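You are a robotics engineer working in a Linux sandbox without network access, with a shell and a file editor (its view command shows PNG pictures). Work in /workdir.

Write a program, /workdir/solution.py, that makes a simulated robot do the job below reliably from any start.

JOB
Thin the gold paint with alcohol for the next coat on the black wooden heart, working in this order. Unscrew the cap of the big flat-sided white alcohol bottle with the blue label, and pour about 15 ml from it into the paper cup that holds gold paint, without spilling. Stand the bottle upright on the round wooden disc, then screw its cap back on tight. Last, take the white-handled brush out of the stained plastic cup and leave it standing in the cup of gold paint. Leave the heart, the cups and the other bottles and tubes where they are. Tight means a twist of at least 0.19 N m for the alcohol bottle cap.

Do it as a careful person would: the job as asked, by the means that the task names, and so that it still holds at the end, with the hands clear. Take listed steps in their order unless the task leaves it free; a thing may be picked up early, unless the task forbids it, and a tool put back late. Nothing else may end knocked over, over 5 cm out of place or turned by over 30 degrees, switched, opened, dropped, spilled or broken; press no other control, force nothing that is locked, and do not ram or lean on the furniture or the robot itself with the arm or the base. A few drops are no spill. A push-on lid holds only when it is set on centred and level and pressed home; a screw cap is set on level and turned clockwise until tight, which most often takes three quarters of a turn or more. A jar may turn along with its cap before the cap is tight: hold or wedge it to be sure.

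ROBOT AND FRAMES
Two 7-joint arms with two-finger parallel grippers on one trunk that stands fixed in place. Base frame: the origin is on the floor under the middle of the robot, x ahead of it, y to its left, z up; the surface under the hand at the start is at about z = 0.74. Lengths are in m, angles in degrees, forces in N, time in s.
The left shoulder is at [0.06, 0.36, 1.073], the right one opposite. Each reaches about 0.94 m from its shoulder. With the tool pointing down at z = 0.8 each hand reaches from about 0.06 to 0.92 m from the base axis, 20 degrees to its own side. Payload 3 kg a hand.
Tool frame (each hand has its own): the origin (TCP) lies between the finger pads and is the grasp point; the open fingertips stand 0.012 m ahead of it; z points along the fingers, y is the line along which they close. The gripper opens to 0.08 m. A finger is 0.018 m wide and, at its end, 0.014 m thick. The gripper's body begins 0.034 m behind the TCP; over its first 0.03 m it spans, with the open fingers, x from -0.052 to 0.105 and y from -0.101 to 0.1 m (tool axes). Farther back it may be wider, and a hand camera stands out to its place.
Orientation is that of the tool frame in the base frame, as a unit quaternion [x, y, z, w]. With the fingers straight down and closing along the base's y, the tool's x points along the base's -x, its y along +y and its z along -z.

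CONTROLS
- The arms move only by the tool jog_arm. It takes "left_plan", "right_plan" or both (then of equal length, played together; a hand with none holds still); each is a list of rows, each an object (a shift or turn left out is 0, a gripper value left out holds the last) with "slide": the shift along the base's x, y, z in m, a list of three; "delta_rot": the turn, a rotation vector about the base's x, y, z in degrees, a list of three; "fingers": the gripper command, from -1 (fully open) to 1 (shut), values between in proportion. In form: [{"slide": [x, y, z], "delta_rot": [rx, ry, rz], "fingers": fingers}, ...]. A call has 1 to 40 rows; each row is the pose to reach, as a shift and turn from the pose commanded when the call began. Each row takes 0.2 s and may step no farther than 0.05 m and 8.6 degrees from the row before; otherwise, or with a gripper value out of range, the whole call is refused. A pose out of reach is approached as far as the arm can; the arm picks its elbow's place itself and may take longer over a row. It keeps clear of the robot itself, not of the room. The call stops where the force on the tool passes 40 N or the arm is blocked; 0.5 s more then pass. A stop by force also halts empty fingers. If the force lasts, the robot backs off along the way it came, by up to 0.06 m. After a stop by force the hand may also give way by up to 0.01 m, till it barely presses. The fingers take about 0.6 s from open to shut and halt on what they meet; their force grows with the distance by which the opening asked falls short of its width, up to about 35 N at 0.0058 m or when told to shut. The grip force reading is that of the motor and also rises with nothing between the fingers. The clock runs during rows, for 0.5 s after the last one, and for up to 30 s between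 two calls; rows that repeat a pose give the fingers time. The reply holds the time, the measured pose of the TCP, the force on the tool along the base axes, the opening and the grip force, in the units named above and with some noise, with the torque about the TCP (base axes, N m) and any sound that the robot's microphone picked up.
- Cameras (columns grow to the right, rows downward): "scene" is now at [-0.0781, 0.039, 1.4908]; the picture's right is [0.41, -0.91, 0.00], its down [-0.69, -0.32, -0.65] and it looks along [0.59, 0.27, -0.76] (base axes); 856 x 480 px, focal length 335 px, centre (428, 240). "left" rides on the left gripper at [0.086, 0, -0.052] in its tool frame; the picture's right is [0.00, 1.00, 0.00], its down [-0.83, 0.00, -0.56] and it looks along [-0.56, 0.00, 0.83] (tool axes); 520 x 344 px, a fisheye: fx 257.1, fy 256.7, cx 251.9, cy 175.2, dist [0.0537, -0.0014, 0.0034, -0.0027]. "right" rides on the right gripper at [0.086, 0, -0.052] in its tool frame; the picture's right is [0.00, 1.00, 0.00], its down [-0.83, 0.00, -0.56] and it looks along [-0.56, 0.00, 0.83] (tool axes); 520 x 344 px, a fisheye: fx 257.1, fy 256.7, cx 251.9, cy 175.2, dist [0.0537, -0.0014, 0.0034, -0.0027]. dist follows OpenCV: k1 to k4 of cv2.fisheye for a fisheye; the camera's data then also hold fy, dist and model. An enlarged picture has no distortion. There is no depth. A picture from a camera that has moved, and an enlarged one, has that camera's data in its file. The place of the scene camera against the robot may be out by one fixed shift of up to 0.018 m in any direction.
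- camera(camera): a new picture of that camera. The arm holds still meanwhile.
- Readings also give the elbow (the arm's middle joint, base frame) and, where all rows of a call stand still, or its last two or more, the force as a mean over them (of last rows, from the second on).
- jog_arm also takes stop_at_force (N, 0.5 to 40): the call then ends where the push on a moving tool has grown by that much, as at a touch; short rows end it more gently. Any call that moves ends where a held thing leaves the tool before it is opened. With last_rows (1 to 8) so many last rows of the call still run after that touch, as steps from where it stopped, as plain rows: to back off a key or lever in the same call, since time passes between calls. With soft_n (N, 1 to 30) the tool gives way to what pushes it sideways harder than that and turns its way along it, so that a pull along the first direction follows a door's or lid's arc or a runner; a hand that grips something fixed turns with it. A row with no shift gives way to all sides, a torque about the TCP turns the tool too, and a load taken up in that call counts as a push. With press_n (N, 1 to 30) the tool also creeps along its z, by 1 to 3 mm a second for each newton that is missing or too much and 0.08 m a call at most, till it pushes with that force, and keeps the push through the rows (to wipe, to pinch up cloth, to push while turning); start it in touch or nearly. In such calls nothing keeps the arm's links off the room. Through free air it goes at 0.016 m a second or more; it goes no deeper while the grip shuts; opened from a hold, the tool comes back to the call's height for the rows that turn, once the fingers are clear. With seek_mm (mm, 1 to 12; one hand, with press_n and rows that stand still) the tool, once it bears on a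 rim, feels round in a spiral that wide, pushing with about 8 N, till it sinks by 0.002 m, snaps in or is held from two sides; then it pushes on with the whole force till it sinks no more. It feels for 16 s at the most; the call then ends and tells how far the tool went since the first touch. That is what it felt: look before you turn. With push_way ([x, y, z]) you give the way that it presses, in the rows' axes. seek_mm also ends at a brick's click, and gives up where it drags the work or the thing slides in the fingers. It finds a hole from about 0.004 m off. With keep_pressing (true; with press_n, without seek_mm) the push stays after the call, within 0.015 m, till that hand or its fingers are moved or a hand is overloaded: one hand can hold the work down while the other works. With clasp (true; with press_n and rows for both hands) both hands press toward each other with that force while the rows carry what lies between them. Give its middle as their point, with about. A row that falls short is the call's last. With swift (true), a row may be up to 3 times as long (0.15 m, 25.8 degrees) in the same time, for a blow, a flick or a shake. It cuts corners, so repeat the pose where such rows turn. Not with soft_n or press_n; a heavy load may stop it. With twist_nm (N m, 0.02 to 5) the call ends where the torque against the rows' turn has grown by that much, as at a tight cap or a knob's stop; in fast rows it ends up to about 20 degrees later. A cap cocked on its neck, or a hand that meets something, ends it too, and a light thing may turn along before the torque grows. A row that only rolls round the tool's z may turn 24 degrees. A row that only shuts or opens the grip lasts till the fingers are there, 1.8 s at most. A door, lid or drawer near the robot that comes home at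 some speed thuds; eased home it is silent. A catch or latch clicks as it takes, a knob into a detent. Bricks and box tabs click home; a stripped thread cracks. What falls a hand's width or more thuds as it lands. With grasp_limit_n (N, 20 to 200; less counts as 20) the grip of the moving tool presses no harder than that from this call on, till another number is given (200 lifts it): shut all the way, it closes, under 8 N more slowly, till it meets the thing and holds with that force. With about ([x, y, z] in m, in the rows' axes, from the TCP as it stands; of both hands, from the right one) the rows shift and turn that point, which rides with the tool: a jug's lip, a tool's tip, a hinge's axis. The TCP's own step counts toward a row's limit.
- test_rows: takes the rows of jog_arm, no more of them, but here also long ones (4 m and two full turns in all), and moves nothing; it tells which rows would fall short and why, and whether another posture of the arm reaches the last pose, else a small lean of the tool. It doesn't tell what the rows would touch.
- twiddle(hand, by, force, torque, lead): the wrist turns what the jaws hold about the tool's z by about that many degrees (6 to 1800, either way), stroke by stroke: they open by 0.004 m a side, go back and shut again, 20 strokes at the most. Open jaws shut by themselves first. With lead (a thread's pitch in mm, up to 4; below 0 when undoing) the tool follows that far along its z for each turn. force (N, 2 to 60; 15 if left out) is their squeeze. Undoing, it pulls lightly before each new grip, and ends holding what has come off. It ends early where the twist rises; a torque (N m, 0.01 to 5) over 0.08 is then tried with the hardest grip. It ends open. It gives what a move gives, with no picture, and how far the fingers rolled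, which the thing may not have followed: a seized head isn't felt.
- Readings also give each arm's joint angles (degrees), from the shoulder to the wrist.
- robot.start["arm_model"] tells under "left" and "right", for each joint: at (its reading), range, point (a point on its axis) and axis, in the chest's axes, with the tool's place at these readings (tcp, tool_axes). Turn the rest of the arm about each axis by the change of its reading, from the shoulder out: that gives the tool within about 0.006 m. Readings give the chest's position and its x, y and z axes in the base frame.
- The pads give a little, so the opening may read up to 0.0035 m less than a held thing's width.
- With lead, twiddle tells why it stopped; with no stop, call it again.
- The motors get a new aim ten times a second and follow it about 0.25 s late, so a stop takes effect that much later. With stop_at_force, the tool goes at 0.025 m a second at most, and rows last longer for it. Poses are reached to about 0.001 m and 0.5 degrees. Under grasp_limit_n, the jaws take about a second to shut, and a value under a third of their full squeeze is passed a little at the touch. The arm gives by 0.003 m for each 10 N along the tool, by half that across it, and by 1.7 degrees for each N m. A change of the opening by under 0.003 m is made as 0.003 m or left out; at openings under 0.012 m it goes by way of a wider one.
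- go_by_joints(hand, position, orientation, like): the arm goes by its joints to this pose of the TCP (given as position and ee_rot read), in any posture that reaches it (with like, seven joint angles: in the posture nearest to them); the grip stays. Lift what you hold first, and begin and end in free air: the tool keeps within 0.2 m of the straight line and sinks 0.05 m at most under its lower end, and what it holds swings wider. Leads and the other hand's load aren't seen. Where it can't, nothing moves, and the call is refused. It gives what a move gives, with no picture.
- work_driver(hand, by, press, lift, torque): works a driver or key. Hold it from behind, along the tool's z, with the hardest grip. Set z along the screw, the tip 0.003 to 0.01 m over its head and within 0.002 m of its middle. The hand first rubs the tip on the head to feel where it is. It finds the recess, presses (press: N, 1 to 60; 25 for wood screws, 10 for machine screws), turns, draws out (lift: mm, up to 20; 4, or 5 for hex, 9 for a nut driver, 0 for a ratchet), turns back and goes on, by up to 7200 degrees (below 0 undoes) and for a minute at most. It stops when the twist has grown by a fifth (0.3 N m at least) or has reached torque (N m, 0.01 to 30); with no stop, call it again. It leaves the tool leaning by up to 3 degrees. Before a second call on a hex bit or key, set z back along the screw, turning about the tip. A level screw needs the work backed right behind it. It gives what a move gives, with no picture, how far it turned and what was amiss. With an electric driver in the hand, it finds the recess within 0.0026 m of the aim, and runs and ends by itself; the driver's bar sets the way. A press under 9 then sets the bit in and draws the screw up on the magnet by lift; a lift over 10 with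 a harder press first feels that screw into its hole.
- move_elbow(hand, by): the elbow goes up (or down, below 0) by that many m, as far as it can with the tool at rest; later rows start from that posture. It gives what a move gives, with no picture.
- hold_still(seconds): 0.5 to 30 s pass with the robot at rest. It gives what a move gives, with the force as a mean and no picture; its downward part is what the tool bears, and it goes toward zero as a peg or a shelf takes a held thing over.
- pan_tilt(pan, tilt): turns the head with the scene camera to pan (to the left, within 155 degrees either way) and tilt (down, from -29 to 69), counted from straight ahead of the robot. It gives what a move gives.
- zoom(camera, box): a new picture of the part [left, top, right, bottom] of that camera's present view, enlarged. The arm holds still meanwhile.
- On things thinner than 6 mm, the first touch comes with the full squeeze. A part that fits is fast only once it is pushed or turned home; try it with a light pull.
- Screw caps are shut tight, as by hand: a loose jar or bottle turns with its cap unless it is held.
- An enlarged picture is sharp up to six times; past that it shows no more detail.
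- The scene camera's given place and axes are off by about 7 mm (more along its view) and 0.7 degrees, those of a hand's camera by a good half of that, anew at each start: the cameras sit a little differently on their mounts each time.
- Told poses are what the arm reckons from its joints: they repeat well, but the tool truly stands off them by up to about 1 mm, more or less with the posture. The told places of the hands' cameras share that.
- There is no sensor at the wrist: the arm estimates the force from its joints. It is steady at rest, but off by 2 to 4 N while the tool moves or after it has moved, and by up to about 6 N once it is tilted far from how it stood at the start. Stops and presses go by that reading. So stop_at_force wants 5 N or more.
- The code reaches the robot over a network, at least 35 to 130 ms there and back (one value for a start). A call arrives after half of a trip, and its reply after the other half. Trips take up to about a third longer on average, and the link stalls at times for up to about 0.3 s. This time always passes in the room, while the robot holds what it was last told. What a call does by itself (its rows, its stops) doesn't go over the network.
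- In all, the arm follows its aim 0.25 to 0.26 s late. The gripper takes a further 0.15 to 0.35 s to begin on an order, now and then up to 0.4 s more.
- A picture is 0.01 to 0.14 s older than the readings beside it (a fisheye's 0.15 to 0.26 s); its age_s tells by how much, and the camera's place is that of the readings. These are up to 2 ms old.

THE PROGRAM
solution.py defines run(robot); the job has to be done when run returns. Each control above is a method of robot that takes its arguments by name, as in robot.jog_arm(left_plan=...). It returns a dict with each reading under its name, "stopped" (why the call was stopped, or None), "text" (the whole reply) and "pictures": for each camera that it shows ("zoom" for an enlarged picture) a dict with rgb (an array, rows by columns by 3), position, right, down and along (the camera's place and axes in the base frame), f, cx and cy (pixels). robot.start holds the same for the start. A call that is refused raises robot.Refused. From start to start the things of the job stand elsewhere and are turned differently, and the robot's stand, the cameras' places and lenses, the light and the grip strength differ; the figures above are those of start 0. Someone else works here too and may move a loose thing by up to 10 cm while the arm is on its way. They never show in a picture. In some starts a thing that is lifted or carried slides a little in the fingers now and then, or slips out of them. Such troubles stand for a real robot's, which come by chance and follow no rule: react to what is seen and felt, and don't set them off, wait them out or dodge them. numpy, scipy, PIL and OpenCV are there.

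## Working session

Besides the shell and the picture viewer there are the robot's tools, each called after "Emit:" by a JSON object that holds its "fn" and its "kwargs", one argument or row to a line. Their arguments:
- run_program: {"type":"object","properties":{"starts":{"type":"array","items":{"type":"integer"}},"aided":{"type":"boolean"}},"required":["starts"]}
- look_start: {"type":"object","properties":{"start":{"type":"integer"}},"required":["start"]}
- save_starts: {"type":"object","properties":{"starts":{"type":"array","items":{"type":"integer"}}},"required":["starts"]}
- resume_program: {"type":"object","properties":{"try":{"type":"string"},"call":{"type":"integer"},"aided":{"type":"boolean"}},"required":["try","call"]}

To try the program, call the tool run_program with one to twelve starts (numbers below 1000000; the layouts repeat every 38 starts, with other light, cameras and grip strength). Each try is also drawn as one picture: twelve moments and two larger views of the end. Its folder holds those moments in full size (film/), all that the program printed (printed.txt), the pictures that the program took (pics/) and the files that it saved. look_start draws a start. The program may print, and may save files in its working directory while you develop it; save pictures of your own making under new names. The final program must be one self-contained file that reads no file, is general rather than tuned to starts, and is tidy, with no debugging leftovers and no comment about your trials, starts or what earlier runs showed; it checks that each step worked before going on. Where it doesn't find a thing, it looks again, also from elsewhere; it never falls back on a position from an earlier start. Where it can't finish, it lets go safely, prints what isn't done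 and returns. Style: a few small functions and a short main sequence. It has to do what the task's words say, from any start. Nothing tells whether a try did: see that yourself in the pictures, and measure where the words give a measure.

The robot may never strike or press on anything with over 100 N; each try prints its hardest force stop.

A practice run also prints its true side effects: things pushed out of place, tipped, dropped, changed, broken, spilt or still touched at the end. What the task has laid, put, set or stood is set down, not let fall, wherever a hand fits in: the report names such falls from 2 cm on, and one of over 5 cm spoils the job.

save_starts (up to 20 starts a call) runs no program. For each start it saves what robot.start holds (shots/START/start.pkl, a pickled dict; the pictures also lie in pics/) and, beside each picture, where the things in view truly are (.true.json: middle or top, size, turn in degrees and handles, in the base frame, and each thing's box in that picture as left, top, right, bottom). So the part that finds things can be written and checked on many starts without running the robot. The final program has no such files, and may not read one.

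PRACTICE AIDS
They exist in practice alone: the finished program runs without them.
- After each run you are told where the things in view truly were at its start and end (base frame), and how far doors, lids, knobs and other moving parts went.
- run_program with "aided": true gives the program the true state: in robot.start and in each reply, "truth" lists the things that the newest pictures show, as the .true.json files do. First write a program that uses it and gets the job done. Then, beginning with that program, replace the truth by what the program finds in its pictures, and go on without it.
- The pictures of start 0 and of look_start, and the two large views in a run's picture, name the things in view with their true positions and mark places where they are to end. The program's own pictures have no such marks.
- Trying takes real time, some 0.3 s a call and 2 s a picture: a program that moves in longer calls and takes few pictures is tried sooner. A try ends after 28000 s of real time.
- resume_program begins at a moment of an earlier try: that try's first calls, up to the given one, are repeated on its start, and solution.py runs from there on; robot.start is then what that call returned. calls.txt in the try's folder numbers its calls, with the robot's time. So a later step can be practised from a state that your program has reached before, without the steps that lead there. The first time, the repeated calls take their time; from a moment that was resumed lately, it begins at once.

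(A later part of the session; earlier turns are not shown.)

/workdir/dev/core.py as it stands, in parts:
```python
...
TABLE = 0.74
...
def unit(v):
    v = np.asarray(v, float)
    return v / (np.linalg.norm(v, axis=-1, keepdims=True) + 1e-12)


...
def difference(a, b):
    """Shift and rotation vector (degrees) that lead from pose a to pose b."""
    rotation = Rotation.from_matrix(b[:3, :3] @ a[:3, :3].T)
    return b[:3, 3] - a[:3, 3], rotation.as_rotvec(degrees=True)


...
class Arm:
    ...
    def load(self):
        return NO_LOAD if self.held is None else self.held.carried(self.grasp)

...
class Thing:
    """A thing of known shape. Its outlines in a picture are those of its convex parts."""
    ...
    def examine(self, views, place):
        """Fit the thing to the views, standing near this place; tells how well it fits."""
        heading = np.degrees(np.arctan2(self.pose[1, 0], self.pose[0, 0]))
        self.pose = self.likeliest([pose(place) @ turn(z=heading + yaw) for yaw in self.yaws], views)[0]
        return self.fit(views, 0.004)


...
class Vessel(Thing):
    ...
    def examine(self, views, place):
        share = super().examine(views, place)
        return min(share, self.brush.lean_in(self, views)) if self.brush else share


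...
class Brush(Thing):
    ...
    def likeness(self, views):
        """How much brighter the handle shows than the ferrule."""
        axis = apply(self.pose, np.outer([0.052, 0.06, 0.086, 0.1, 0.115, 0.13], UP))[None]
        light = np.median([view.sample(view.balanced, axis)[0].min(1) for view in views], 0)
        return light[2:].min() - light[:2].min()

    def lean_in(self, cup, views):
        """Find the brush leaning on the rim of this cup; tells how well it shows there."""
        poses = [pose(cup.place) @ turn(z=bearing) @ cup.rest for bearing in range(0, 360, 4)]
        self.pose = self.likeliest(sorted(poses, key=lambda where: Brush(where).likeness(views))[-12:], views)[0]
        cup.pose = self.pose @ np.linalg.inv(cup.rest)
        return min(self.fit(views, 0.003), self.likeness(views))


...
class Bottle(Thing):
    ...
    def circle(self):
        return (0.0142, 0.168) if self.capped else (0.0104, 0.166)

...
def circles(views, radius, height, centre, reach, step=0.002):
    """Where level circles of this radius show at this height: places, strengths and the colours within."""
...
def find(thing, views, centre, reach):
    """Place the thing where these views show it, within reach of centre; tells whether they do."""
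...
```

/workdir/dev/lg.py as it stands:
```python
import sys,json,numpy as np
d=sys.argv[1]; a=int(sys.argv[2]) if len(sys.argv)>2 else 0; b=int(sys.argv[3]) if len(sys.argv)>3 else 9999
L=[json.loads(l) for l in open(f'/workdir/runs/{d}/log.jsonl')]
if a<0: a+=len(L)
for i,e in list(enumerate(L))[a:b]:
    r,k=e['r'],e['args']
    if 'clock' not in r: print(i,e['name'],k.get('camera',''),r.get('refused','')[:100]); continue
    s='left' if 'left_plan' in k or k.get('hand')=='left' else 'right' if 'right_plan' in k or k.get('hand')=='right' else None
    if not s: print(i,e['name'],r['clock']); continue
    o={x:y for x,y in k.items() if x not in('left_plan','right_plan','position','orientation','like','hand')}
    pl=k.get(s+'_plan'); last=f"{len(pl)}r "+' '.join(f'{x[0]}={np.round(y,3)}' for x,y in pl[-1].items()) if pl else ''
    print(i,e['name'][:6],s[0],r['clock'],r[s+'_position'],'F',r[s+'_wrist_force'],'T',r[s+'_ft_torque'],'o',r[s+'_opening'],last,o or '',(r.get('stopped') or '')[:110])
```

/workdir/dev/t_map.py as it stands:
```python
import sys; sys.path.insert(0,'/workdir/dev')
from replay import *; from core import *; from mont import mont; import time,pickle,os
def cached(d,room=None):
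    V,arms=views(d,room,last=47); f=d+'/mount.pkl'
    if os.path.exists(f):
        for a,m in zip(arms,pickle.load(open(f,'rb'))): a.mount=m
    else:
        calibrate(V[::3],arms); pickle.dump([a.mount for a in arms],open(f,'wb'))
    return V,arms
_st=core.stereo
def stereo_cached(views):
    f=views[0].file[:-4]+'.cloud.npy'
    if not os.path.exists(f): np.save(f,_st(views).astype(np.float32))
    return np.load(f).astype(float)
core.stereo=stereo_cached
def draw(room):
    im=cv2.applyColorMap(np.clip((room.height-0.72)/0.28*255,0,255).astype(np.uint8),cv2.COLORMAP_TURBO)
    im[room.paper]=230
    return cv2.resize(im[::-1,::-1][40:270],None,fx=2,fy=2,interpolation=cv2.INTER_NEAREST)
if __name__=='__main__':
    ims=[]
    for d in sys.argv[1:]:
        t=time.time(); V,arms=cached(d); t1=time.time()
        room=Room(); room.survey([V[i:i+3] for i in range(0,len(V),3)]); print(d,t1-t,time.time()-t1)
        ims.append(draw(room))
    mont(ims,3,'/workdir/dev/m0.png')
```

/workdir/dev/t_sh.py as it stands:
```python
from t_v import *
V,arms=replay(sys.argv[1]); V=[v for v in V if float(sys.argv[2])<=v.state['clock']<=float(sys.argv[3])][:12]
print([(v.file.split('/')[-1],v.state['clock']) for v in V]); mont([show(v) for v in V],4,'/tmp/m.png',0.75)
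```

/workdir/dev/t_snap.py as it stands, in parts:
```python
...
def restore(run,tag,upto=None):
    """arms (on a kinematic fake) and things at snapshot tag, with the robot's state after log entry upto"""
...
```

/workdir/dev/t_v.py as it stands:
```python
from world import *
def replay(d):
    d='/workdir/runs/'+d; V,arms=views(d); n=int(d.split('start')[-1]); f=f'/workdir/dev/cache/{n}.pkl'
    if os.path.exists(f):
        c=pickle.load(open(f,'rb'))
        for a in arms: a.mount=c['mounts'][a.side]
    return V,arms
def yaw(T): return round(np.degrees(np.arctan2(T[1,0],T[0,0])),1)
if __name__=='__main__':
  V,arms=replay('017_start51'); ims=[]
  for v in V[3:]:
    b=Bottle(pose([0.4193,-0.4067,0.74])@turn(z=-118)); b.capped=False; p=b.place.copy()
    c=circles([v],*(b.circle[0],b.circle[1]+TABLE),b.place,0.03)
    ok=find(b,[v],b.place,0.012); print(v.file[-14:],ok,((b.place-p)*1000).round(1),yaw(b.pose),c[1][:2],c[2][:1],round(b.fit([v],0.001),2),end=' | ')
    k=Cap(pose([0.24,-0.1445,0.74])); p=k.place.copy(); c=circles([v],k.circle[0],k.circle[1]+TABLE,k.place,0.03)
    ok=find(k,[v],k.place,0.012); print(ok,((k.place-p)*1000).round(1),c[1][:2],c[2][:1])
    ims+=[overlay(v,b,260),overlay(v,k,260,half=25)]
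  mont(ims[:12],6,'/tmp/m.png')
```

View /workdir/runs/026_start43/film.png

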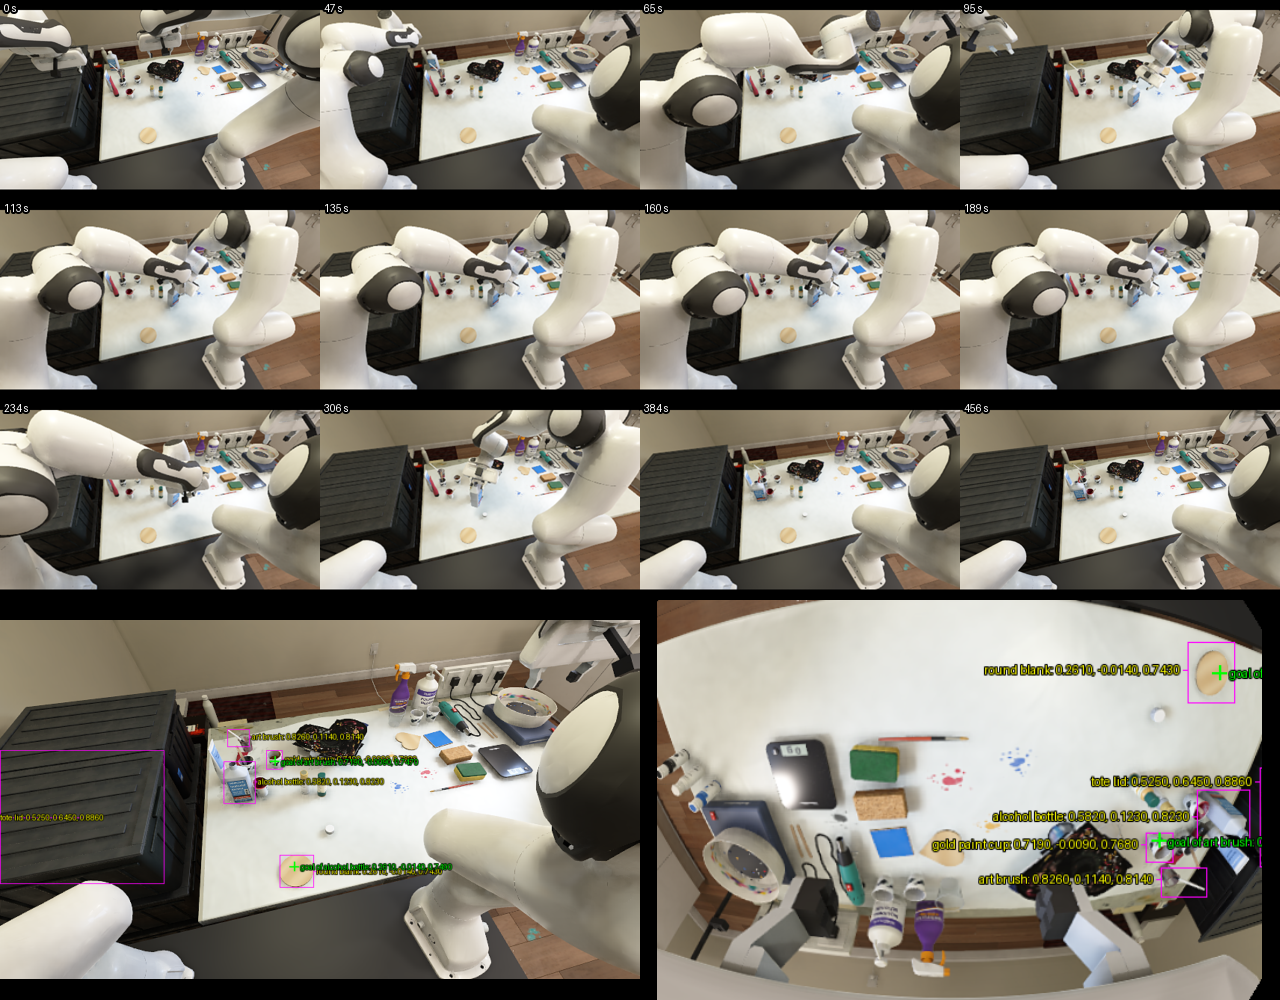

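```bash
cd /workdir; python3 dev/lg.py 026_start43 | awk '$4>250 || $3>250' | cut -c1-260 | head -40; cat > dev/t_sd.py <<'E'
import sys,pickle,numpy as np
np.set_printoptions(precision=4,suppress=True,linewidth=160)
Z={'alcohol bottle':0.083,'cap':0.0075,'brush':0.08}
for r in sys.argv[1:]:
    print(r)
    for s in pickle.load(open(f'/workdir/runs/{r}/slids.pkl','rb')):
        t=s['truth']; z=Z[s['name']]
        f=lambda T:(np.round((T[:3]@[0,0,z,1]-t['centre'])*1000).astype(int).tolist(),round(np.degrees(np.arccos(T[2,2].clip(-1,1)))-t['tilt'],1)) if t else None
        print(' ',s['name'][:5],s['side'][0],s['n'],round(s['clock']),f(s['before']),'' if np.allclose(s['before'],s['after']) else ('->',f(s['after'])))
E
python3 dev/t_sd.py 026_start43 026_start46 026_start51 026_start55 026_start61 026_start47
```

```text
1 go_by_ r 4.0 [0.3586, -0.5632, 1.2113] F [-0.6, 1.6, -1.2] T [-0.02, 0.0, 0.14] o 0.08   
2 go_by_ r 4.9 [0.3252, -0.5831, 1.2211] F [-0.1, 2.5, 0.1] T [0.05, -0.15, 0.06] o 0.08   
3 go_by_ l 6.2 [0.4995, 0.4321, 1.2107] F [0.0, 0.6, -1.6] T [-0.16, -0.15, -0.01] o 0.08   
4 go_by_ l 7.4 [0.4415, 0.5084, 1.2553] F [-0.7, 0.5, -1.0] T [-0.07, -0.24, 0.06] o 0.08   
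5 go_by_ l 8.6 [0.3545, 0.5716, 1.2346] F [-0.8, 0.5, -0.9] T [0.0, -0.09, -0.04] o 0.08   
6 go_by_ l 9.4 [0.326, 0.5833, 1.2213] F [0.2, 0.9, 0.0] T [-0.05, -0.03, 0.03] o 0.08   
8 jog_ar l 41.7 [0.3257, 0.5834, 1.2214] F [0.7, -0.3, -0.3] T [0.01, 0.03, -0.08] o 0.05 1r f=-0.25  
9 go_by_ l 43.8 [0.4901, 0.5938, 1.1666] F [-0.1, 0.5, -1.2] T [-0.09, -0.09, -0.04] o 0.05   
10 go_by_ l 45.4 [0.6976, 0.5275, 1.1012] F [0.8, 1.6, -1.2] T [-0.04, 0.16, -0.09] o 0.05   
11 go_by_ l 47.4 [0.911, 0.273, 1.0015] F [-0.7, 2.5, -0.3] T [-0.26, -0.16, -0.27] o 0.05   
12 go_by_ l 49.5 [0.9337, 0.165, 0.9691] F [-1.4, 2.2, 1.2] T [-0.3, -0.14, -0.21] o 0.05   
14 camera left 
15 zoom left 
16 jog_ar l 53.5 [0.934, 0.1636, 0.9089] F [-1.3, 2.3, 0.2] T [-0.28, 0.0, -0.18] o 0.05 6r s=[ 0.    -0.001 -0.06 ] d=[-0.084  0.083 -0.148]  
17 jog_ar l 55.2 [0.9341, 0.1644, 0.9088] F [-1.0, 3.7, 0.4] T [-0.34, -0.03, -0.38] o 0.028 1r f=1.0  
18 jog_ar l 56.5 [0.9342, 0.1639, 0.9233] F [-0.1, 2.5, -2.1] T [-0.24, 0.12, -0.36] o 0.028 4r s=[0.    0.    0.015] d=[0. 0. 0.]  
19 jog_ar l 59.7 [0.9341, 0.1643, 1.1088] F [-2.0, 2.5, -1.9] T [-0.27, -0.24, -0.31] o 0.028 12r s=[-0.     0.001  0.186] d=[0. 0. 0.]  
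20 go_by_ l 61.5 [0.7921, -0.1186, 1.1694] F [-0.3, 2.2, -0.4] T [-0.1, 0.01, -0.28] o 0.028   
21 go_by_ l 62.8 [0.6501, -0.239, 1.1899] F [-0.2, 2.7, -1.8] T [-0.17, -0.28, -0.1] o 0.028   
22 go_by_ l 64.1 [0.5355, -0.2818, 1.1705] F [-0.1, 2.6, -1.4] T [-0.23, -0.21, -0.29] o 0.028   
23 go_by_ l 65.3 [0.4737, -0.2817, 1.1108] F [1.0, 3.0, -1.0] T [-0.3, -0.08, -0.22] o 0.028   
24 go_by_ l 66.6 [0.4605, -0.2232, 0.9687] F [0.1, 2.8, -2.0] T [-0.26, -0.27, -0.24] o 0.028   
25 jog_ar l 67.8 [0.4593, -0.2226, 0.949] F [0.2, 2.8, -1.9] T [-0.3, -0.12, -0.21] o 0.028 3r s=[-0.001  0.    -0.02 ] d=[0.134 0.137 0.082]  
26 jog_ar l 72.8 [0.4596, -0.2234, 0.909] F [-0.7, 2.8, 0.1] T [-0.12, -0.13, -0.26] o 0.028 28r s=[ 0.     0.    -0.055] d=[0. 0. 0.] {'stop_at_force': 6} stopped in row 22 (left hand): the force on the tool changed by as much as was asked; the commanded pose
27 jog_ar l 74.1 [0.4589, -0.2232, 0.9088] F [-0.5, 2.2, 0.6] T [-0.19, -0.17, -0.24] o 0.028 8r s=[-0.     0.001 -0.015] d=[ 0.142  0.037 -0.067] {'stop_at_force': 6} stopped in row 3 (left hand): the force on the tool changed by as much as was asked; the com
28 jog_ar l 75.2 [0.4589, -0.2232, 0.9087] F [-0.2, 2.0, 0.3] T [-0.2, -0.16, -0.25] o 0.0504 1r f=-0.25  
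29 jog_ar l 77.0 [0.4366, -0.2354, 0.9697] F [0.6, 2.8, -0.6] T [-0.23, -0.21, -0.24] o 0.0504 6r s=[-0.022 -0.013  0.061] d=[0. 0. 0.]  
30 go_by_ l 79.0 [0.6385, 0.243, 1.1697] F [0.3, 1.1, -0.1] T [0.08, -0.24, -0.1] o 0.0504   
31 go_by_ l 80.7 [0.5058, 0.507, 1.2332] F [-0.4, 1.5, -0.2] T [-0.04, -0.07, 0.01] o 0.0504   
32 go_by_ l 82.4 [0.3257, 0.584, 1.2208] F [1.1, -0.1, -0.9] T [0.0, 0.22, 0.03] o 0.0504   
33 jog_ar r 85.6 [0.3263, -0.5833, 1.221] F [-0.6, 1.5, -0.5] T [-0.01, -0.08, 0.08] o 0.08 1r f=-1.0  
34 go_by_ r 88.4 [0.4999, -0.3857, 0.9529] F [1.2, -0.1, -2.7] T [0.34, 0.2, 0.03] o 0.08   
35 go_by_ r 89.8 [0.5043, -0.2944, 0.8593] F [0.8, 0.3, 0.1] T [0.09, -0.06, 0.01] o 0.08   
36 go_by_ l 95.1 [0.5358, 0.3561, 1.1774] F [0.6, -0.9, 0.1] T [0.21, 0.14, -0.17] o 0.0504   
37 go_by_ l 96.7 [0.5816, 0.073, 1.1025] F [0.8, -0.2, -0.9] T [-0.01, 0.11, 0.0] o 0.0504   
38 go_by_ l 99.0 [0.4622, -0.2226, 0.9778] F [0.0, -0.6, -0.1] T [0.1, 0.01, -0.12] o 0.0504   
40 camera left 
41 zoom left 
42 jog_ar r 102.4 [0.4724, -0.2435, 0.8245] F [0.6, -0.3, -0.9] T [0.19, 0.04, -0.11] o 0.08 7r s=[-0.031  0.051 -0.035] d=[0.115 0.002 0.503]  
43 jog_ar r 104.0 [0.4723, -0.2436, 0.8245] F [0.5, -0.4, -1.0] T [0.17, 0.06, -0.11] o 0.0504 1r f=1.0  
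026_start43
  alcoh r 2 292 ([-5, 9, 52], np.float64(0.3)) 
026_start46
  alcoh r 2 392 ([0, 0, 1], np.float64(0.1)) 
  alcoh r 2 420 ([0, -1, 0], np.float64(0.1)) 
  alcoh r 1 436 ([0, -1, 0], np.float64(-0.1)) 
  alcoh r 1 447 ([0, -1, 0], np.float64(-0.0)) 
  alcoh r 1 457 ([0, -1, 0], np.float64(-0.2)) 
  alcoh r 1 468 ([0, -1, 0], np.float64(0.1)) 
  alcoh r 1 479 ([0, -1, 0], np.float64(-0.1)) 
  alcoh r 1 490 ([0, -1, 0], np.float64(0.6)) 
  alcoh r 1 504 ([0, -1, 0], np.float64(0.8)) 
  alcoh r 1 515 ([0, -1, 0], np.float64(0.1)) 
  alcoh r 1 526 ([0, -2, 0], np.float64(0.1)) 
  alcoh r 1 537 ([0, -1, 0], np.float64(0.5)) 
  alcoh r 1 547 ([0, -2, 0], np.float64(2.4)) ('->', ([0, -1, -2], np.float64(-0.6)))
  alcoh r 1 561 ([0, -1, -2], np.float64(-0.6)) 
  alcoh r 1 574 ([0, -1, -2], np.float64(0.0)) 
  alcoh r 1 587 ([0, -1, -2], np.float64(-0.5)) 
  alcoh r 2 633 ([-2, 0, 0], np.float64(0.3)) 
  cap l 1 722 ([1, 1, -1], np.float64(0.4)) ('->', ([4, 0, -3], np.float64(2.7)))
  cap r 1 846 ([0, 0, 0], np.float64(0.4)) 
  brush l 2 1049 ([-5, 4, 2], np.float64(1.1)) ('->', ([-2, 1, 0], np.float64(1.2)))
026_start51
  alcoh r 2 310 ([0, 0, 0], np.float64(0.1)) 
  alcoh r 2 336 ([0, -1, 0], np.float64(-0.8)) 
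  alcoh r 1 352 ([0, -1, 1], np.float64(-0.2)) 
  alcoh r 1 366 ([0, -1, 0], np.float64(-0.3)) 
  alcoh r 1 377 ([0, -1, 1], np.float64(-0.0)) 
  alcoh r 1 388 ([0, 0, 0], np.float64(-0.2)) 
  alcoh r 1 399 ([0, 0, 0], np.float64(0.1)) 
  alcoh r 1 410 ([0, 0, 0], np.float64(0.3)) 
  alcoh r 1 421 ([0, 0, 1], np.float64(0.4)) 
  alcoh r 1 432 ([0, -1, 0], np.float64(-0.1)) 
  alcoh r 1 444 ([0, -1, 0], np.float64(-0.4)) 
  alcoh r 1 454 ([0, 0, 1], np.float64(0.2)) 
  alcoh r 1 465 ([0, -1, 1], np.float64(-0.3)) 
  alcoh r 1 476 ([0, 0, 1], np.float64(-0.0)) 
  alcoh r 1 489 ([0, 0, 1], np.float64(0.0)) 
  alcoh r 1 503 ([0, 0, 1], np.float64(-0.5)) 
  alcoh r 2 542 ([0, 0, 0], np.float64(-0.8)) 
  cap l 1 631 ([1, -1, 0], np.float64(0.2)) 
  brush l 2 931 ([1, -1, -3], np.float64(0.9)) ('->', ([1, 8, -14], np.float64(0.3)))
026_start55
  alcoh r 2 284 ([-1, 0, 0], np.float64(0.2)) 
  alcoh r 2 312 ([-1, -3, -1], np.float64(0.2)) 
  alcoh r 1 329 ([-1, -2, 1], np.float64(0.0)) 
  alcoh r 1 340 ([0, -2, 0], np.float64(-0.3)) 
  alcoh r 1 350 ([0, -2, 0], np.float64(-0.0)) ('->', ([-1, -2, -3], np.float64(-1.7)))
  alcoh r 1 364 ([-2, -1, -3], np.float64(-1.8)) 
  alcoh r 1 375 ([-1, -1, -2], np.float64(-1.5)) 
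  alcoh r 1 386 ([-1, -2, -3], np.float64(-1.3)) 
  alcoh r 1 397 ([-1, -2, -2], np.float64(-1.5)) 
  alcoh r 1 408 ([-1, -1, -3], np.float64(-1.6)) 
  alcoh r 1 419 ([-1, -2, -2], np.float64(-1.5)) 
  alcoh r 1 430 ([-1, -2, -2], np.float64(-1.5)) ('->', ([0, -1, 0], np.float64(0.3)))
  alcoh r 1 440 ([1, -1, 0], np.float64(0.7)) 
  alcoh r 1 454 ([1, -1, 0], np.float64(0.6)) 
  alcoh r 1 468 ([1, -1, 0], np.float64(-0.1)) 
  alcoh r 1 481 ([1, -1, 0], np.float64(-0.1)) 
  alcoh r 1 494 ([0, -1, 0], np.float64(0.1)) 
  alcoh r 2 536 ([0, 1, 0], np.float64(0.3)) 
  cap r 1 610 ([1, 0, 0], np.float64(0.3)) 
  cap r 1 699 ([0, -2, 0], np.float64(0.2)) ('->', ([-2, -3, -3], np.float64(5.0)))
  cap r 1 761 ([0, 0, 0], np.float64(0.2)) 
  brush r 2 998 ([2, -3, -5], np.float64(0.8)) ('->', ([-6, 0, -10], np.float64(0.5)))
026_start61
  alcoh l 2 248 ([-1, -1, 0], np.float64(0.2)) 
  alcoh l 2 278 ([0, 1, 0], np.float64(0.3)) 
  alcoh l 1 293 ([1, 1, 1], np.float64(-0.3)) ('->', ([1, 1, -1], np.float64(-2.5)))
  alcoh l 1 304 ([1, 1, -1], np.float64(-2.0)) ('->', ([2, 0, -3], np.float64(0.1)))
  alcoh l 1 315 ([2, 1, -3], np.float64(-0.6)) 
  alcoh l 1 326 ([1, 0, -3], np.float64(-0.8)) 
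  alcoh l 1 337 ([2, 1, -3], np.float64(-0.1)) 
  alcoh l 1 348 ([1, 1, -3], np.float64(-0.1)) 
  alcoh l 1 359 ([1, 1, -3], np.float64(-0.7)) 
  alcoh l 1 370 ([1, 0, -3], np.float64(0.2)) 
  alcoh l 1 381 ([1, 1, -3], np.float64(-0.2)) 
  alcoh l 1 392 ([0, 1, -3], np.float64(-0.2)) 
  alcoh l 1 403 ([1, 1, -3], np.float64(-0.5)) 
  alcoh l 1 414 ([1, 1, -3], np.float64(0.1)) 
  alcoh l 1 425 ([1, 2, -3], np.float64(0.1)) 
  alcoh l 1 438 ([1, 1, -3], np.float64(-0.6)) 
  alcoh l 1 452 ([0, 1, -2], np.float64(-0.2)) 
  alcoh l 2 504 ([-3, -1, -1], np.float64(0.3)) 
  cap r 1 593 ([1, 1, 0], np.float64(-0.4)) 
026_start47
  alcoh r 2 357 ([0, 1, 0], np.float64(0.1)) 
  alcoh l 2 411 ([0, 0, 0], np.float64(0.1)) 
  alcoh l 2 440 ([-1, 1, 0], np.float64(0.1)) ('->', ([0, -1, 0], np.float64(1.0)))
  alcoh l 1 456 ([-1, -1, -1], np.float64(0.9)) 
  alcoh l 1 466 ([-2, -1, -1], np.float64(1.0)) 
  alcoh l 1 477 ([-1, -1, -1], np.float64(0.8)) 
  alcoh l 1 488 ([-1, -1, -1], np.float64(1.2)) 
  alcoh l 1 499 ([-1, 0, 0], np.float64(0.7)) 
  alcoh l 1 510 ([-1, -1, -1], np.float64(0.7)) 
  alcoh l 1 521 ([-1, -1, -1], np.float64(1.5)) 
  alcoh l 1 532 ([-1, 0, -1], np.float64(1.5)) 
  alcoh l 1 543 ([-1, 0, 0], np.float64(0.8)) 
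  alcoh l 1 554 ([-2, 0, -1], np.float64(0.6)) 
  alcoh l 1 565 ([-1, 0, -1], np.float64(1.2)) 
  alcoh l 1 578 ([-2, -1, -1], np.float64(1.4)) 
  alcoh l 1 591 ([-1, -1, -1], np.float64(1.0)) 
  alcoh l 2 630 ([-2, 0, 0], np.float64(-0.8)) 
  cap r 1 701 ([-1, 0, -1], np.float64(0.3)) 
```

```bash
cd /workdir; /tmp/py t_sh.py 026_start43 250 320; cat dev/world.py
```

```text
[('155_left.png', 282.5), ('156_zoom.png', 282.5), ('163_left.png', 291.1), ('164_zoom.png', 291.1), ('166_right.png', 292.3)]
from t_fit import *
def stand(n):
    """table frame -> base frame of layout n"""
    b=truth.things(n%38)['art brush']; a=round((b['yaw']-179)/45)*45
    return pose([*b['centre'][:2],0])@turn(z=a)
def all_things(n):
    T=true_things(n); S=stand(n)
    T['brush']=Brush(S@pose([0,-0.040,0.7447])@turn(x=-30)); T['tumbler']=Tumbler(); T["tumbler"].brush=T["brush"]; T['tumbler'].pose=S@pose([0,-0.026,TABLE]); return T
def synthetic(n):
    W=np.load('/workdir/dev/world.npz'); room=Room(); T=all_things(n); room.things=list(T.values())
    P=apply(np.linalg.inv(stand(n)),Room.CELLS.reshape(-1,3)); ij=((P[:,:2]-W['o'])/0.003).round().astype(int).clip(0,len(W['h'])-1)
    h=W['h'][ij[:,0],ij[:,1]].reshape(room.paper.shape); room.paper=W['p'][ij[:,0],ij[:,1]].reshape(room.paper.shape)
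    room.set_height(h); return room,T
if __name__=='__main__':
    o=np.array([-1.1,-1.2]); g=np.stack(np.broadcast_arrays(o[0]+np.arange(700)[:,None]*0.003,o[1]+np.arange(700)*0.003,TABLE),-1)
    H=[];PP=[]
    for d in sorted(glob.glob('/workdir/runs/012_*')):
        n=int(d.split('start')[-1]); V,arms=cached(d); room=Room(); room.things=list(all_things(n).values()); st=[V[i:i+3] for i in range(0,len(V),3)]; room.survey(st)
        B=apply(stand(n),g); ij=room.index(B).round().astype(int)[...,:2].clip(0,len(room.paper)-1)
        ok=(sights(st,Room.CELLS+0.18*UP)>1.5)[ij[...,0],ij[...,1]]&(B[...,0]>0.2)
        H.append(np.where(ok,room.height[ij[...,0],ij[...,1]],np.nan)); PP.append(room.paper[ij[...,0],ij[...,1]]); print(d,flush=True)
    h=np.nan_to_num(np.nanpercentile(H,65,axis=0),nan=TABLE); p=np.mean(PP,0)>0.3
    np.savez('world.npz',h=h,p=p&(h<TABLE+0.014),o=o)
```

View /tmp/m.png

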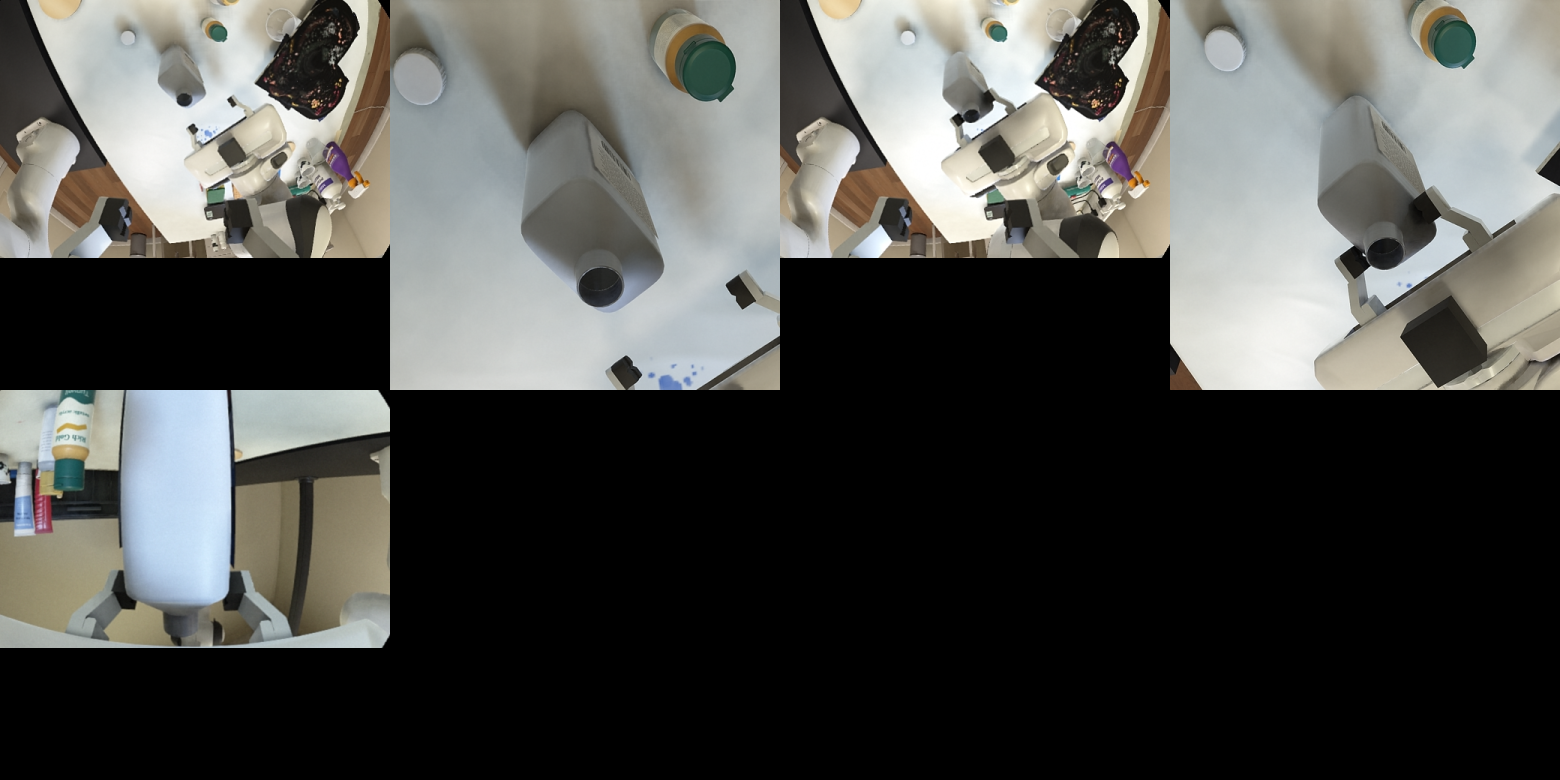

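```bash
cd /workdir; python3 dev/lg.py 026_start43 148 176 | cut -c1-240; python3 dev/lg.py 026_start46 9 40 | cut -c1-240
```

```text
148 go_by_ r 312.4 [0.5304, 0.1432, 1.0727] F [-0.8, -0.1, -2.1] T [0.1, 0.01, -0.24] o 0.0504   
149 go_by_ r 313.5 [0.5541, 0.1349, 1.0732] F [-0.2, -0.1, -1.0] T [-0.08, -0.07, -0.01] o 0.0504   
150 go_by_ r 315.1 [0.5542, 0.1199, 1.0679] F [0.5, -0.1, 0.5] T [0.05, -0.11, 0.0] o 0.0   stopped (right hand): the held thing left the tool; the commanded pose is now the measured one
151 hold_still 316.6
152 jog_ar l 318.3 [0.3257, 0.5839, 1.2216] F [0.4, -0.6, -0.3] T [0.05, 0.05, 0.06] o 0.0748 1r f=-0.875  
153 jog_ar r 319.5 [0.5543, 0.1204, 1.0679] F [0.2, -0.4, 1.3] T [0.03, -0.12, -0.08] o 0.0248 1r f=0.375  
154 jog_ar r 321.4 [0.5512, 0.0855, 1.1177] F [0.8, 0.9, 0.2] T [0.17, -0.03, 0.08] o 0.0248 6r s=[-0.003 -0.034  0.05 ] d=[0. 0. 0.]  
155 go_by_ r 322.7 [0.5965, 0.0631, 1.1441] F [0.1, 0.1, -0.4] T [0.09, 0.02, -0.12] o 0.0248   
156 go_by_ r 324.0 [0.6398, 0.0231, 1.1605] F [0.1, 0.5, 1.4] T [-0.01, 0.05, 0.01] o 0.0248   
157 go_by_ r 325.3 [0.6847, -0.0582, 1.1755] F [1.0, -0.5, 1.1] T [0.07, -0.03, 0.16] o 0.0248   
158 go_by_ r 326.5 [0.7089, -0.1814, 1.1879] F [0.0, 2.2, 1.8] T [-0.22, -0.09, -0.06] o 0.0248   
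159 go_by_ r 328.5 [0.6761, -0.3718, 1.2029] F [-0.4, 1.4, 0.9] T [-0.11, -0.14, -0.11] o 0.0248   
160 go_by_ r 330.6 [0.5568, -0.5266, 1.2163] F [0.5, 1.3, -0.3] T [-0.02, -0.07, -0.12] o 0.0248   
161 go_by_ r 332.0 [0.3256, -0.5835, 1.2214] F [-1.0, 1.2, -1.1] T [0.05, -0.03, 0.04] o 0.0248   
162 go_by_ l 335.0 [0.458, 0.3925, 1.2236] F [-0.2, -1.1, -1.6] T [0.11, -0.12, -0.07] o 0.0748   
163 go_by_ l 336.3 [0.4962, 0.2343, 1.1721] F [-0.3, 1.1, -0.6] T [-0.14, -0.18, -0.1] o 0.0748   
164 go_by_ l 338.2 [0.4969, 0.141, 1.1231] F [1.0, 1.2, -1.6] T [-0.01, 0.0, -0.09] o 0.0748   
165 hold_still 339.2
166 camera left 
167 go_by_ l 341.5 [0.5979, 0.1721, 1.1252] F [0.2, -1.0, -0.6] T [0.04, 0.02, 0.0] o 0.0748   
168 hold_still 342.6
169 camera left 
170 go_by_ l 344.2 [0.5599, 0.0716, 1.1189] F [2.4, 0.9, -0.6] T [-0.17, 0.23, 0.06] o 0.0748   
171 hold_still 345.2
172 camera left 
173 go_by_ l 348.7 [0.534, 0.3804, 1.2138] F [0.8, -1.4, -0.6] T [0.28, 0.01, 0.07] o 0.0748   
174 go_by_ l 350.7 [0.4332, 0.5175, 1.2529] F [0.2, -0.5, 0.2] T [-0.1, 0.16, 0.02] o 0.0748   
175 go_by_ l 352.1 [0.3499, 0.5724, 1.2388] F [1.0, -0.4, -0.3] T [0.04, 0.17, -0.06] o 0.0748   
9 go_by_ l 46.0 [0.9037, 0.4909, 1.0021] F [-0.5, 0.5, -1.0] T [-0.27, -0.2, -0.05] o 0.0499   
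10 go_by_ l 47.2 [0.9521, 0.4216, 0.9697] F [-0.6, 1.4, 0.6] T [-0.3, -0.06, -0.05] o 0.0499   
11 hold_still 48.2
12 camera left 
13 zoom left 
14 jog_ar l 50.4 [0.9524, 0.424, 0.9081] F [0.3, 0.2, 0.2] T [-0.09, -0.19, 0.16] o 0.0499 6r s=[ 0.001  0.001 -0.06 ] d=[-0.043  0.101 -0.947]  
15 jog_ar l 52.1 [0.9523, 0.4239, 0.9079] F [0.3, -0.5, -0.1] T [0.03, -0.29, 0.09] o 0.0282 1r f=1.0  
16 jog_ar l 53.5 [0.9525, 0.4233, 0.9231] F [0.6, 0.9, -2.6] T [-0.3, -0.05, -0.2] o 0.0282 4r s=[0.    0.    0.015] d=[0. 0. 0.]  
17 jog_ar l 54.7 [0.9524, 0.4236, 0.9707] F [-0.1, 1.5, 0.3] T [-0.22, -0.22, -0.13] o 0.0 12r s=[-0.     0.001  0.185] d=[0. 0. 0.]  stopped in row 4 (left hand): the held thing left the tool; the commanded pose is now the measured one
18 hold_still 56.2
19 jog_ar r 57.0 [0.3262, -0.5831, 1.2216] F [1.8, 0.6, 0.2] T [-0.12, 0.22, 0.06] o 0.08 1r f=-1.0  
20 jog_ar l 58.2 [0.9523, 0.4236, 0.971] F [-0.2, 1.9, 0.4] T [-0.19, -0.21, -0.09] o 0.025 1r f=0.375  
21 jog_ar l 60.0 [0.926, 0.4203, 1.0306] F [-0.3, 1.3, -0.8] T [-0.17, -0.3, -0.07] o 0.025 6r s=[-0.026 -0.003  0.061] d=[0. 0. 0.]  
22 go_by_ l 62.9 [0.7001, 0.5922, 1.1126] F [-0.2, -0.1, -0.7] T [0.05, -0.36, -0.06] o 0.025   
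23 go_by_ l 64.6 [0.4903, 0.6194, 1.1712] F [0.5, -0.4, -0.1] T [0.16, -0.05, -0.05] o 0.025   
24 go_by_ l 66.2 [0.3266, 0.5832, 1.2211] F [-0.1, 0.0, 0.3] T [0.17, -0.26, -0.04] o 0.025   
25 go_by_ l 69.1 [0.5282, 0.5949, 1.2143] F [-0.4, 0.0, -1.2] T [0.25, -0.16, 0.04] o 0.025   
26 go_by_ l 71.3 [0.8668, 0.4133, 1.1139] F [-1.0, 0.0, 0.3] T [-0.1, -0.21, -0.02] o 0.025   
27 hold_still 72.4
28 camera left 
29 go_by_ l 75.5 [0.8931, 0.3846, 1.1196] F [-0.6, 1.7, -1.2] T [-0.12, -0.25, -0.13] o 0.025   
30 hold_still 76.6
31 camera left 
32 go_by_ l 79.3 [0.8167, 0.3669, 1.1933] F [0.4, 1.8, -0.2] T [-0.12, -0.18, -0.19] o 0.025   
33 hold_still 80.4
34 camera left 
35 go_by_ l 83.7 [0.5677, 0.596, 1.2474] F [-0.2, -0.2, 1.2] T [0.05, -0.26, -0.03] o 0.025   
36 go_by_ l 85.5 [0.3258, 0.5832, 1.2211] F [-0.6, 0.2, 0.4] T [0.1, -0.12, 0.12] o 0.025   
37 jog_ar l 116.6 [0.3258, 0.5832, 1.2211] F [-0.6, -0.3, 0.4] T [0.22, -0.17, 0.02] o 0.0499 1r f=-0.25  
38 go_by_ l 119.2 [0.5231, 0.6423, 1.2104] F [-1.8, -0.6, -0.3] T [0.16, -0.17, -0.02] o 0.0499   
39 go_by_ l 122.3 [0.9465, 0.4373, 0.9905] F [-0.4, 1.9, 0.2] T [-0.22, -0.09, -0.08] o 0.0499   
```

```bash
cd /workdir; cat dev/t_fit.py | head -40; cat dev/t_snap.py; /tmp/py t_sh.py 026_start61 736 830
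```

```text
from t_map import *
def true_things(n):
    T=truth.things(n%38); out={}
    for k,c,name in(('disc',Disc,'round blank'),('cup',Cup,'gold paint cup'),('bottle',Bottle,'alcohol bottle')):
        t=T[name]; out[k]=c(pose([*t['centre'][:2],TABLE])@turn(z=t['yaw']*(k=='bottle')))
    return out
def overlay(v,th,size=200,half=None,found=True):
    pts,nor,edge,w,scale=th.edges(v,0.002); pix=v.project(apply(th.pose,pts))
    if len(pix)<3: return np.zeros((size,size,3),np.uint8)
    c=(pix.max(0)+pix.min(0))/2; half=half or np.ptp(pix,axis=0).max()*0.65; k=size/2/half
    M=np.array([[k,0,size/2-k*c[0]],[0,k,size/2-k*c[1]]]); im=cv2.warpAffine(show(v),M,(size,size),flags=cv2.INTER_CUBIC)
    for p in pix: cv2.circle(im,tuple(((p*k+M[:,2])*16).astype(int)),14,(0,200,0),-1,cv2.LINE_AA,4)
    return im
if __name__=='__main__':
  for d in sys.argv[1:]:
    V,arms=cached(d); n=int(d.split('start')[-1]); print(d)
    for a in arms:
        print(' ',a.side,'mount',a.mount[:3,3]*1000,end=' ')
        for k,th in true_things(n).items():
            p0=th.place.copy(); U=[v for v in V if v.arm is a and np.linalg.norm(v.eye[:2]-p0[:2])<0.4]
            s=th.fit(U,0.008,free=list(th.free)+[2]) if U else 0
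            print(k,len(U),round(s,2),np.round((th.place-p0)*1000,1),end=' ')
        print()
from t_v import *
import fake
def restore(run,tag,upto=None):
    """arms (on a kinematic fake) and things at snapshot tag, with the robot's state after log entry upto"""
    n=int(run.split('start')[-1]); s=pickle.load(open(f'/workdir/runs/{run}/snap_{tag}.pkl','rb')); robot=fake.Fake(n%38)
    robot.st.update(s['state'])
    if upto is not None:
        for e in [json.loads(l) for l in open(f'/workdir/runs/{run}/log.jsonl')][:upto]: robot.st.update({k:v for k,v in e['r'].items() if k!='refused'})
    state=dict(robot.st); room=Room(); arms=[Arm(robot,state,side,room) for side in('right','left')]; arms[0].other,arms[1].other=arms[::-1]
    brush=Brush(); things=[Bottle(),Cap(),Cup(),Disc(),brush,Tumbler()]; things[5].brush=brush
    room.things=[things[i] for i in s['inroom']]; room.points,room.white,room.paper,room.known,h=s['room']; room.set_height(h)
    for t,v in zip(things,s['things']): vars(t).update({a:b for a,b in v.items() if a!='brush'})
    for a,(i,g,m) in zip(arms,s['held']): a.held=None if i is None else things[i]; a.grasp=g; a.mount=m
    return arms,things
if __name__=='__main__':
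    arms,things=restore('024_start55',5,506)
    things[4].pose=things[2].pose@things[2].rest
    for a in arms:
        print(a.side,a.joints,a.pose[:3,3],a.clearance(np.array([a.joints,PARKED])),[a.route(PARKED) is not None for _ in range(3)])
[('433_left.png', 748.1), ('434_zoom.png', 748.1), ('439_left.png', 754.6), ('444_left.png', 760.8), ('449_left.png', 766.2), ('456_left.png', 778.8), ('457_zoom.png', 778.8), ('463_left.png', 786.0), ('473_left.png', 797.2), ('476_left.png', 801.0), ('483_left.png', 816.4), ('484_zoom.png', 816.4)]
```

View /tmp/m.png

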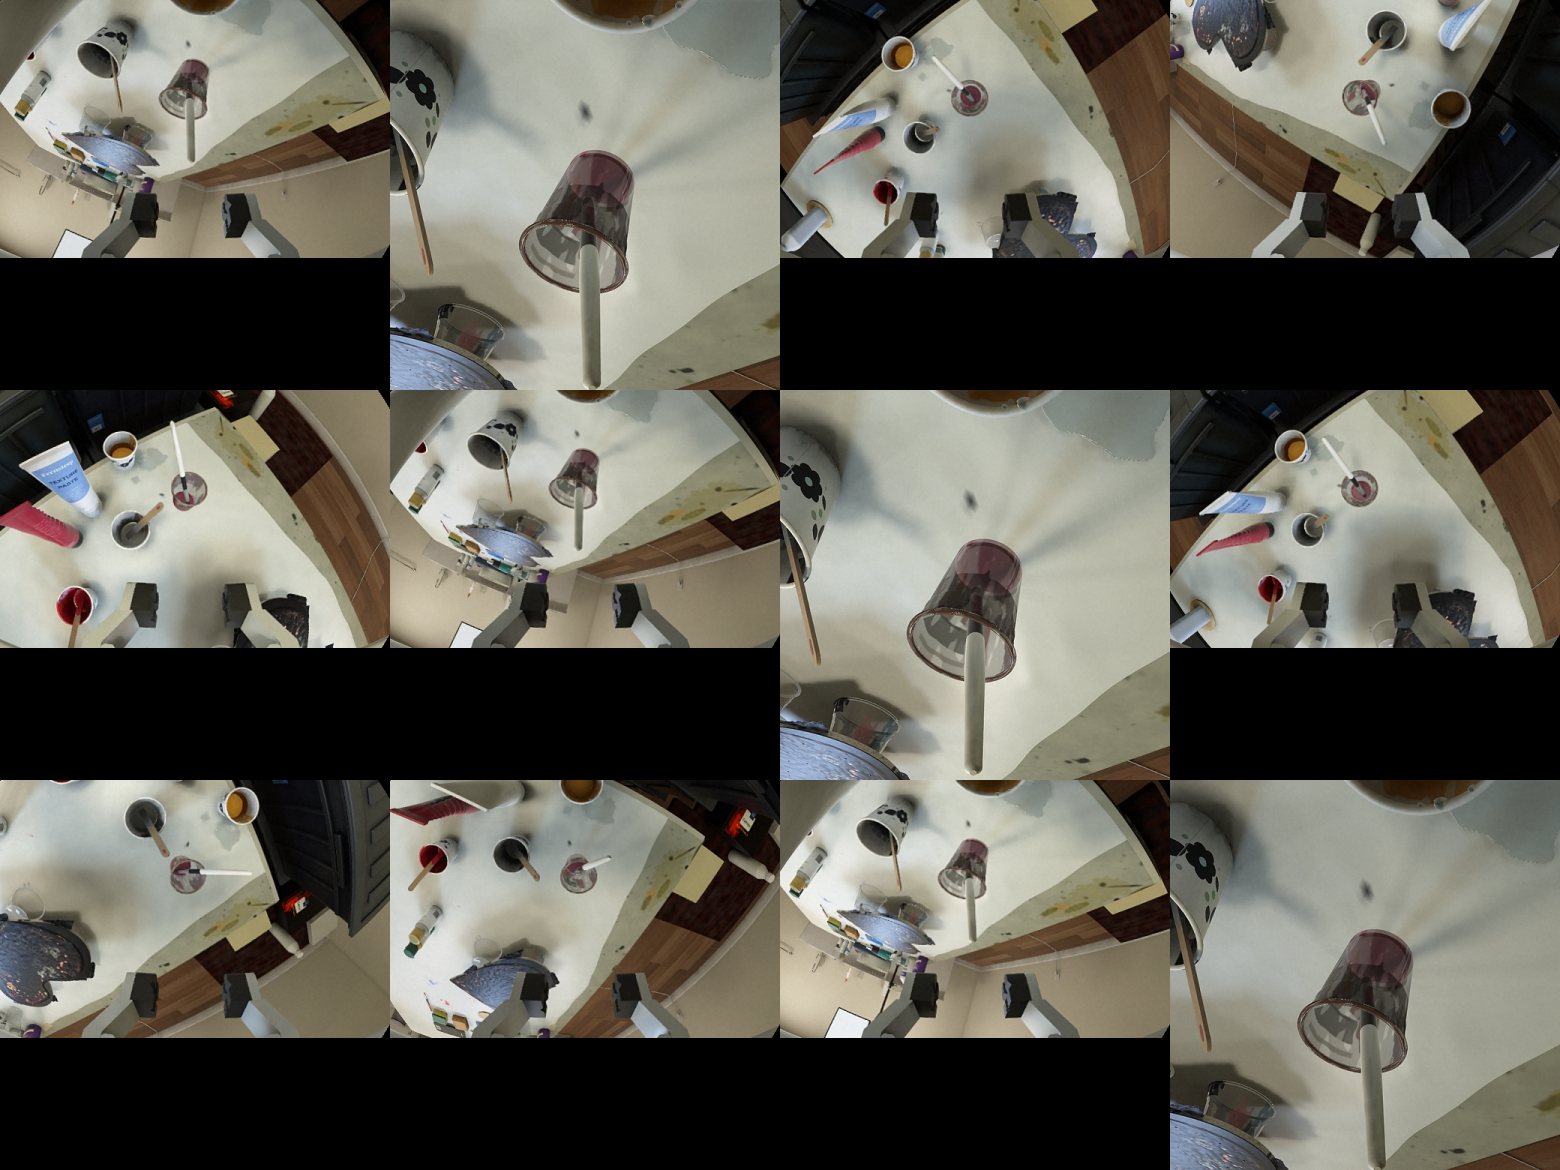

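```bash
cd /workdir; cat > dev/t_b.py <<'E'
from t_snap import *
for run,t0,t1 in(('026_start61',736,830),('026_start51',746,935)):
    arms,things=restore(run,5); V,_=replay(run); tum=things[5]
    ims=[]
    for i,v in enumerate(V):
        if t0<v.state['clock']<t1 and 'zoom' in v.file:
            t=copy.deepcopy(tum); views=[V[i-1],v]; p=t.pose
            c=circles(views,t.circle[0],t.circle[1]+TABLE,t.place,0.04)
            ok=find(t,views,t.place,0.012)
            t2=copy.deepcopy(tum); s1=Thing.examine(t2,views,tum.place); s2=t2.brush.lean_in(t2,views)
            print(v.file[-12:],ok,np.round(c[1][:2],2),'slope',round(np.degrees(np.arcsin(unit(v.eye-tum.top)[2]))),round(s1,2),round(s2,2),round(t2.brush.likeness(views),2),difference(p,t2.pose),np.round((t2.brush.top-tum.brush.top)*1000))
E
/tmp/py t_b.py
```

```text
434_zoom.png False [] slope 35 0.77 0.36 0.36 (array([ 0.0003, -0.    ,  0.    ]), array([-0.    , -0.    , -1.9838])) [ 11. -21.  -8.]
457_zoom.png False [] slope 35 0.72 0.28 0.28 (array([0.0002, 0.0002, 0.    ]), array([-0.    , -0.    , -1.9838])) [ 10. -22. -12.]
484_zoom.png False [] slope 35 0.71 0.36 0.36 (array([ 0.0002, -0.0003,  0.    ]), array([-0.    , -0.    , -1.9838])) [ 12. -22. -10.]
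446_zoom.png False [] slope 35 0.72 0.3 0.3 (array([-0.0001,  0.0006,  0.    ]), array([-0.    , -0.    , -2.0387])) [ 13. -29. -14.]
472_zoom.png False [] slope 34 0.71 0.3 0.3 (array([0.0001, 0.0009, 0.    ]), array([-0.    , -0.    , -2.0387])) [ 11. -30. -15.]
497_zoom.png False [] slope 34 0.74 0.3 0.3 (array([0.0002, 0.0004, 0.    ]), array([-0.    , -0.    , -2.0387])) [ 15. -30. -13.]
520_zoom.png False [] slope 34 0.69 0.32 0.32 (array([-0.    ,  0.0005,  0.    ]), array([-0.    , -0.    , -2.0387])) [ 10. -28. -14.]
545_zoom.png True [0.31 0.28] slope 40 0.63 0.39 0.39 (array([-0.    ,  0.0004,  0.    ]), array([-0.    ,  0.    ,  1.9613])) [ 4. -1. -4.]
559_zoom.png False [] slope 67 0.0 0.0 0.0 (array([0., 0., 0.]), array([  -0.    ,    0.    , -138.0387])) [  44. -114.   -2.]
562_zoom.png False [] slope 67 0.0 0.0 0.0 (array([0., 0., 0.]), array([  -0.    ,    0.    , -138.0387])) [  44. -114.   -2.]
```

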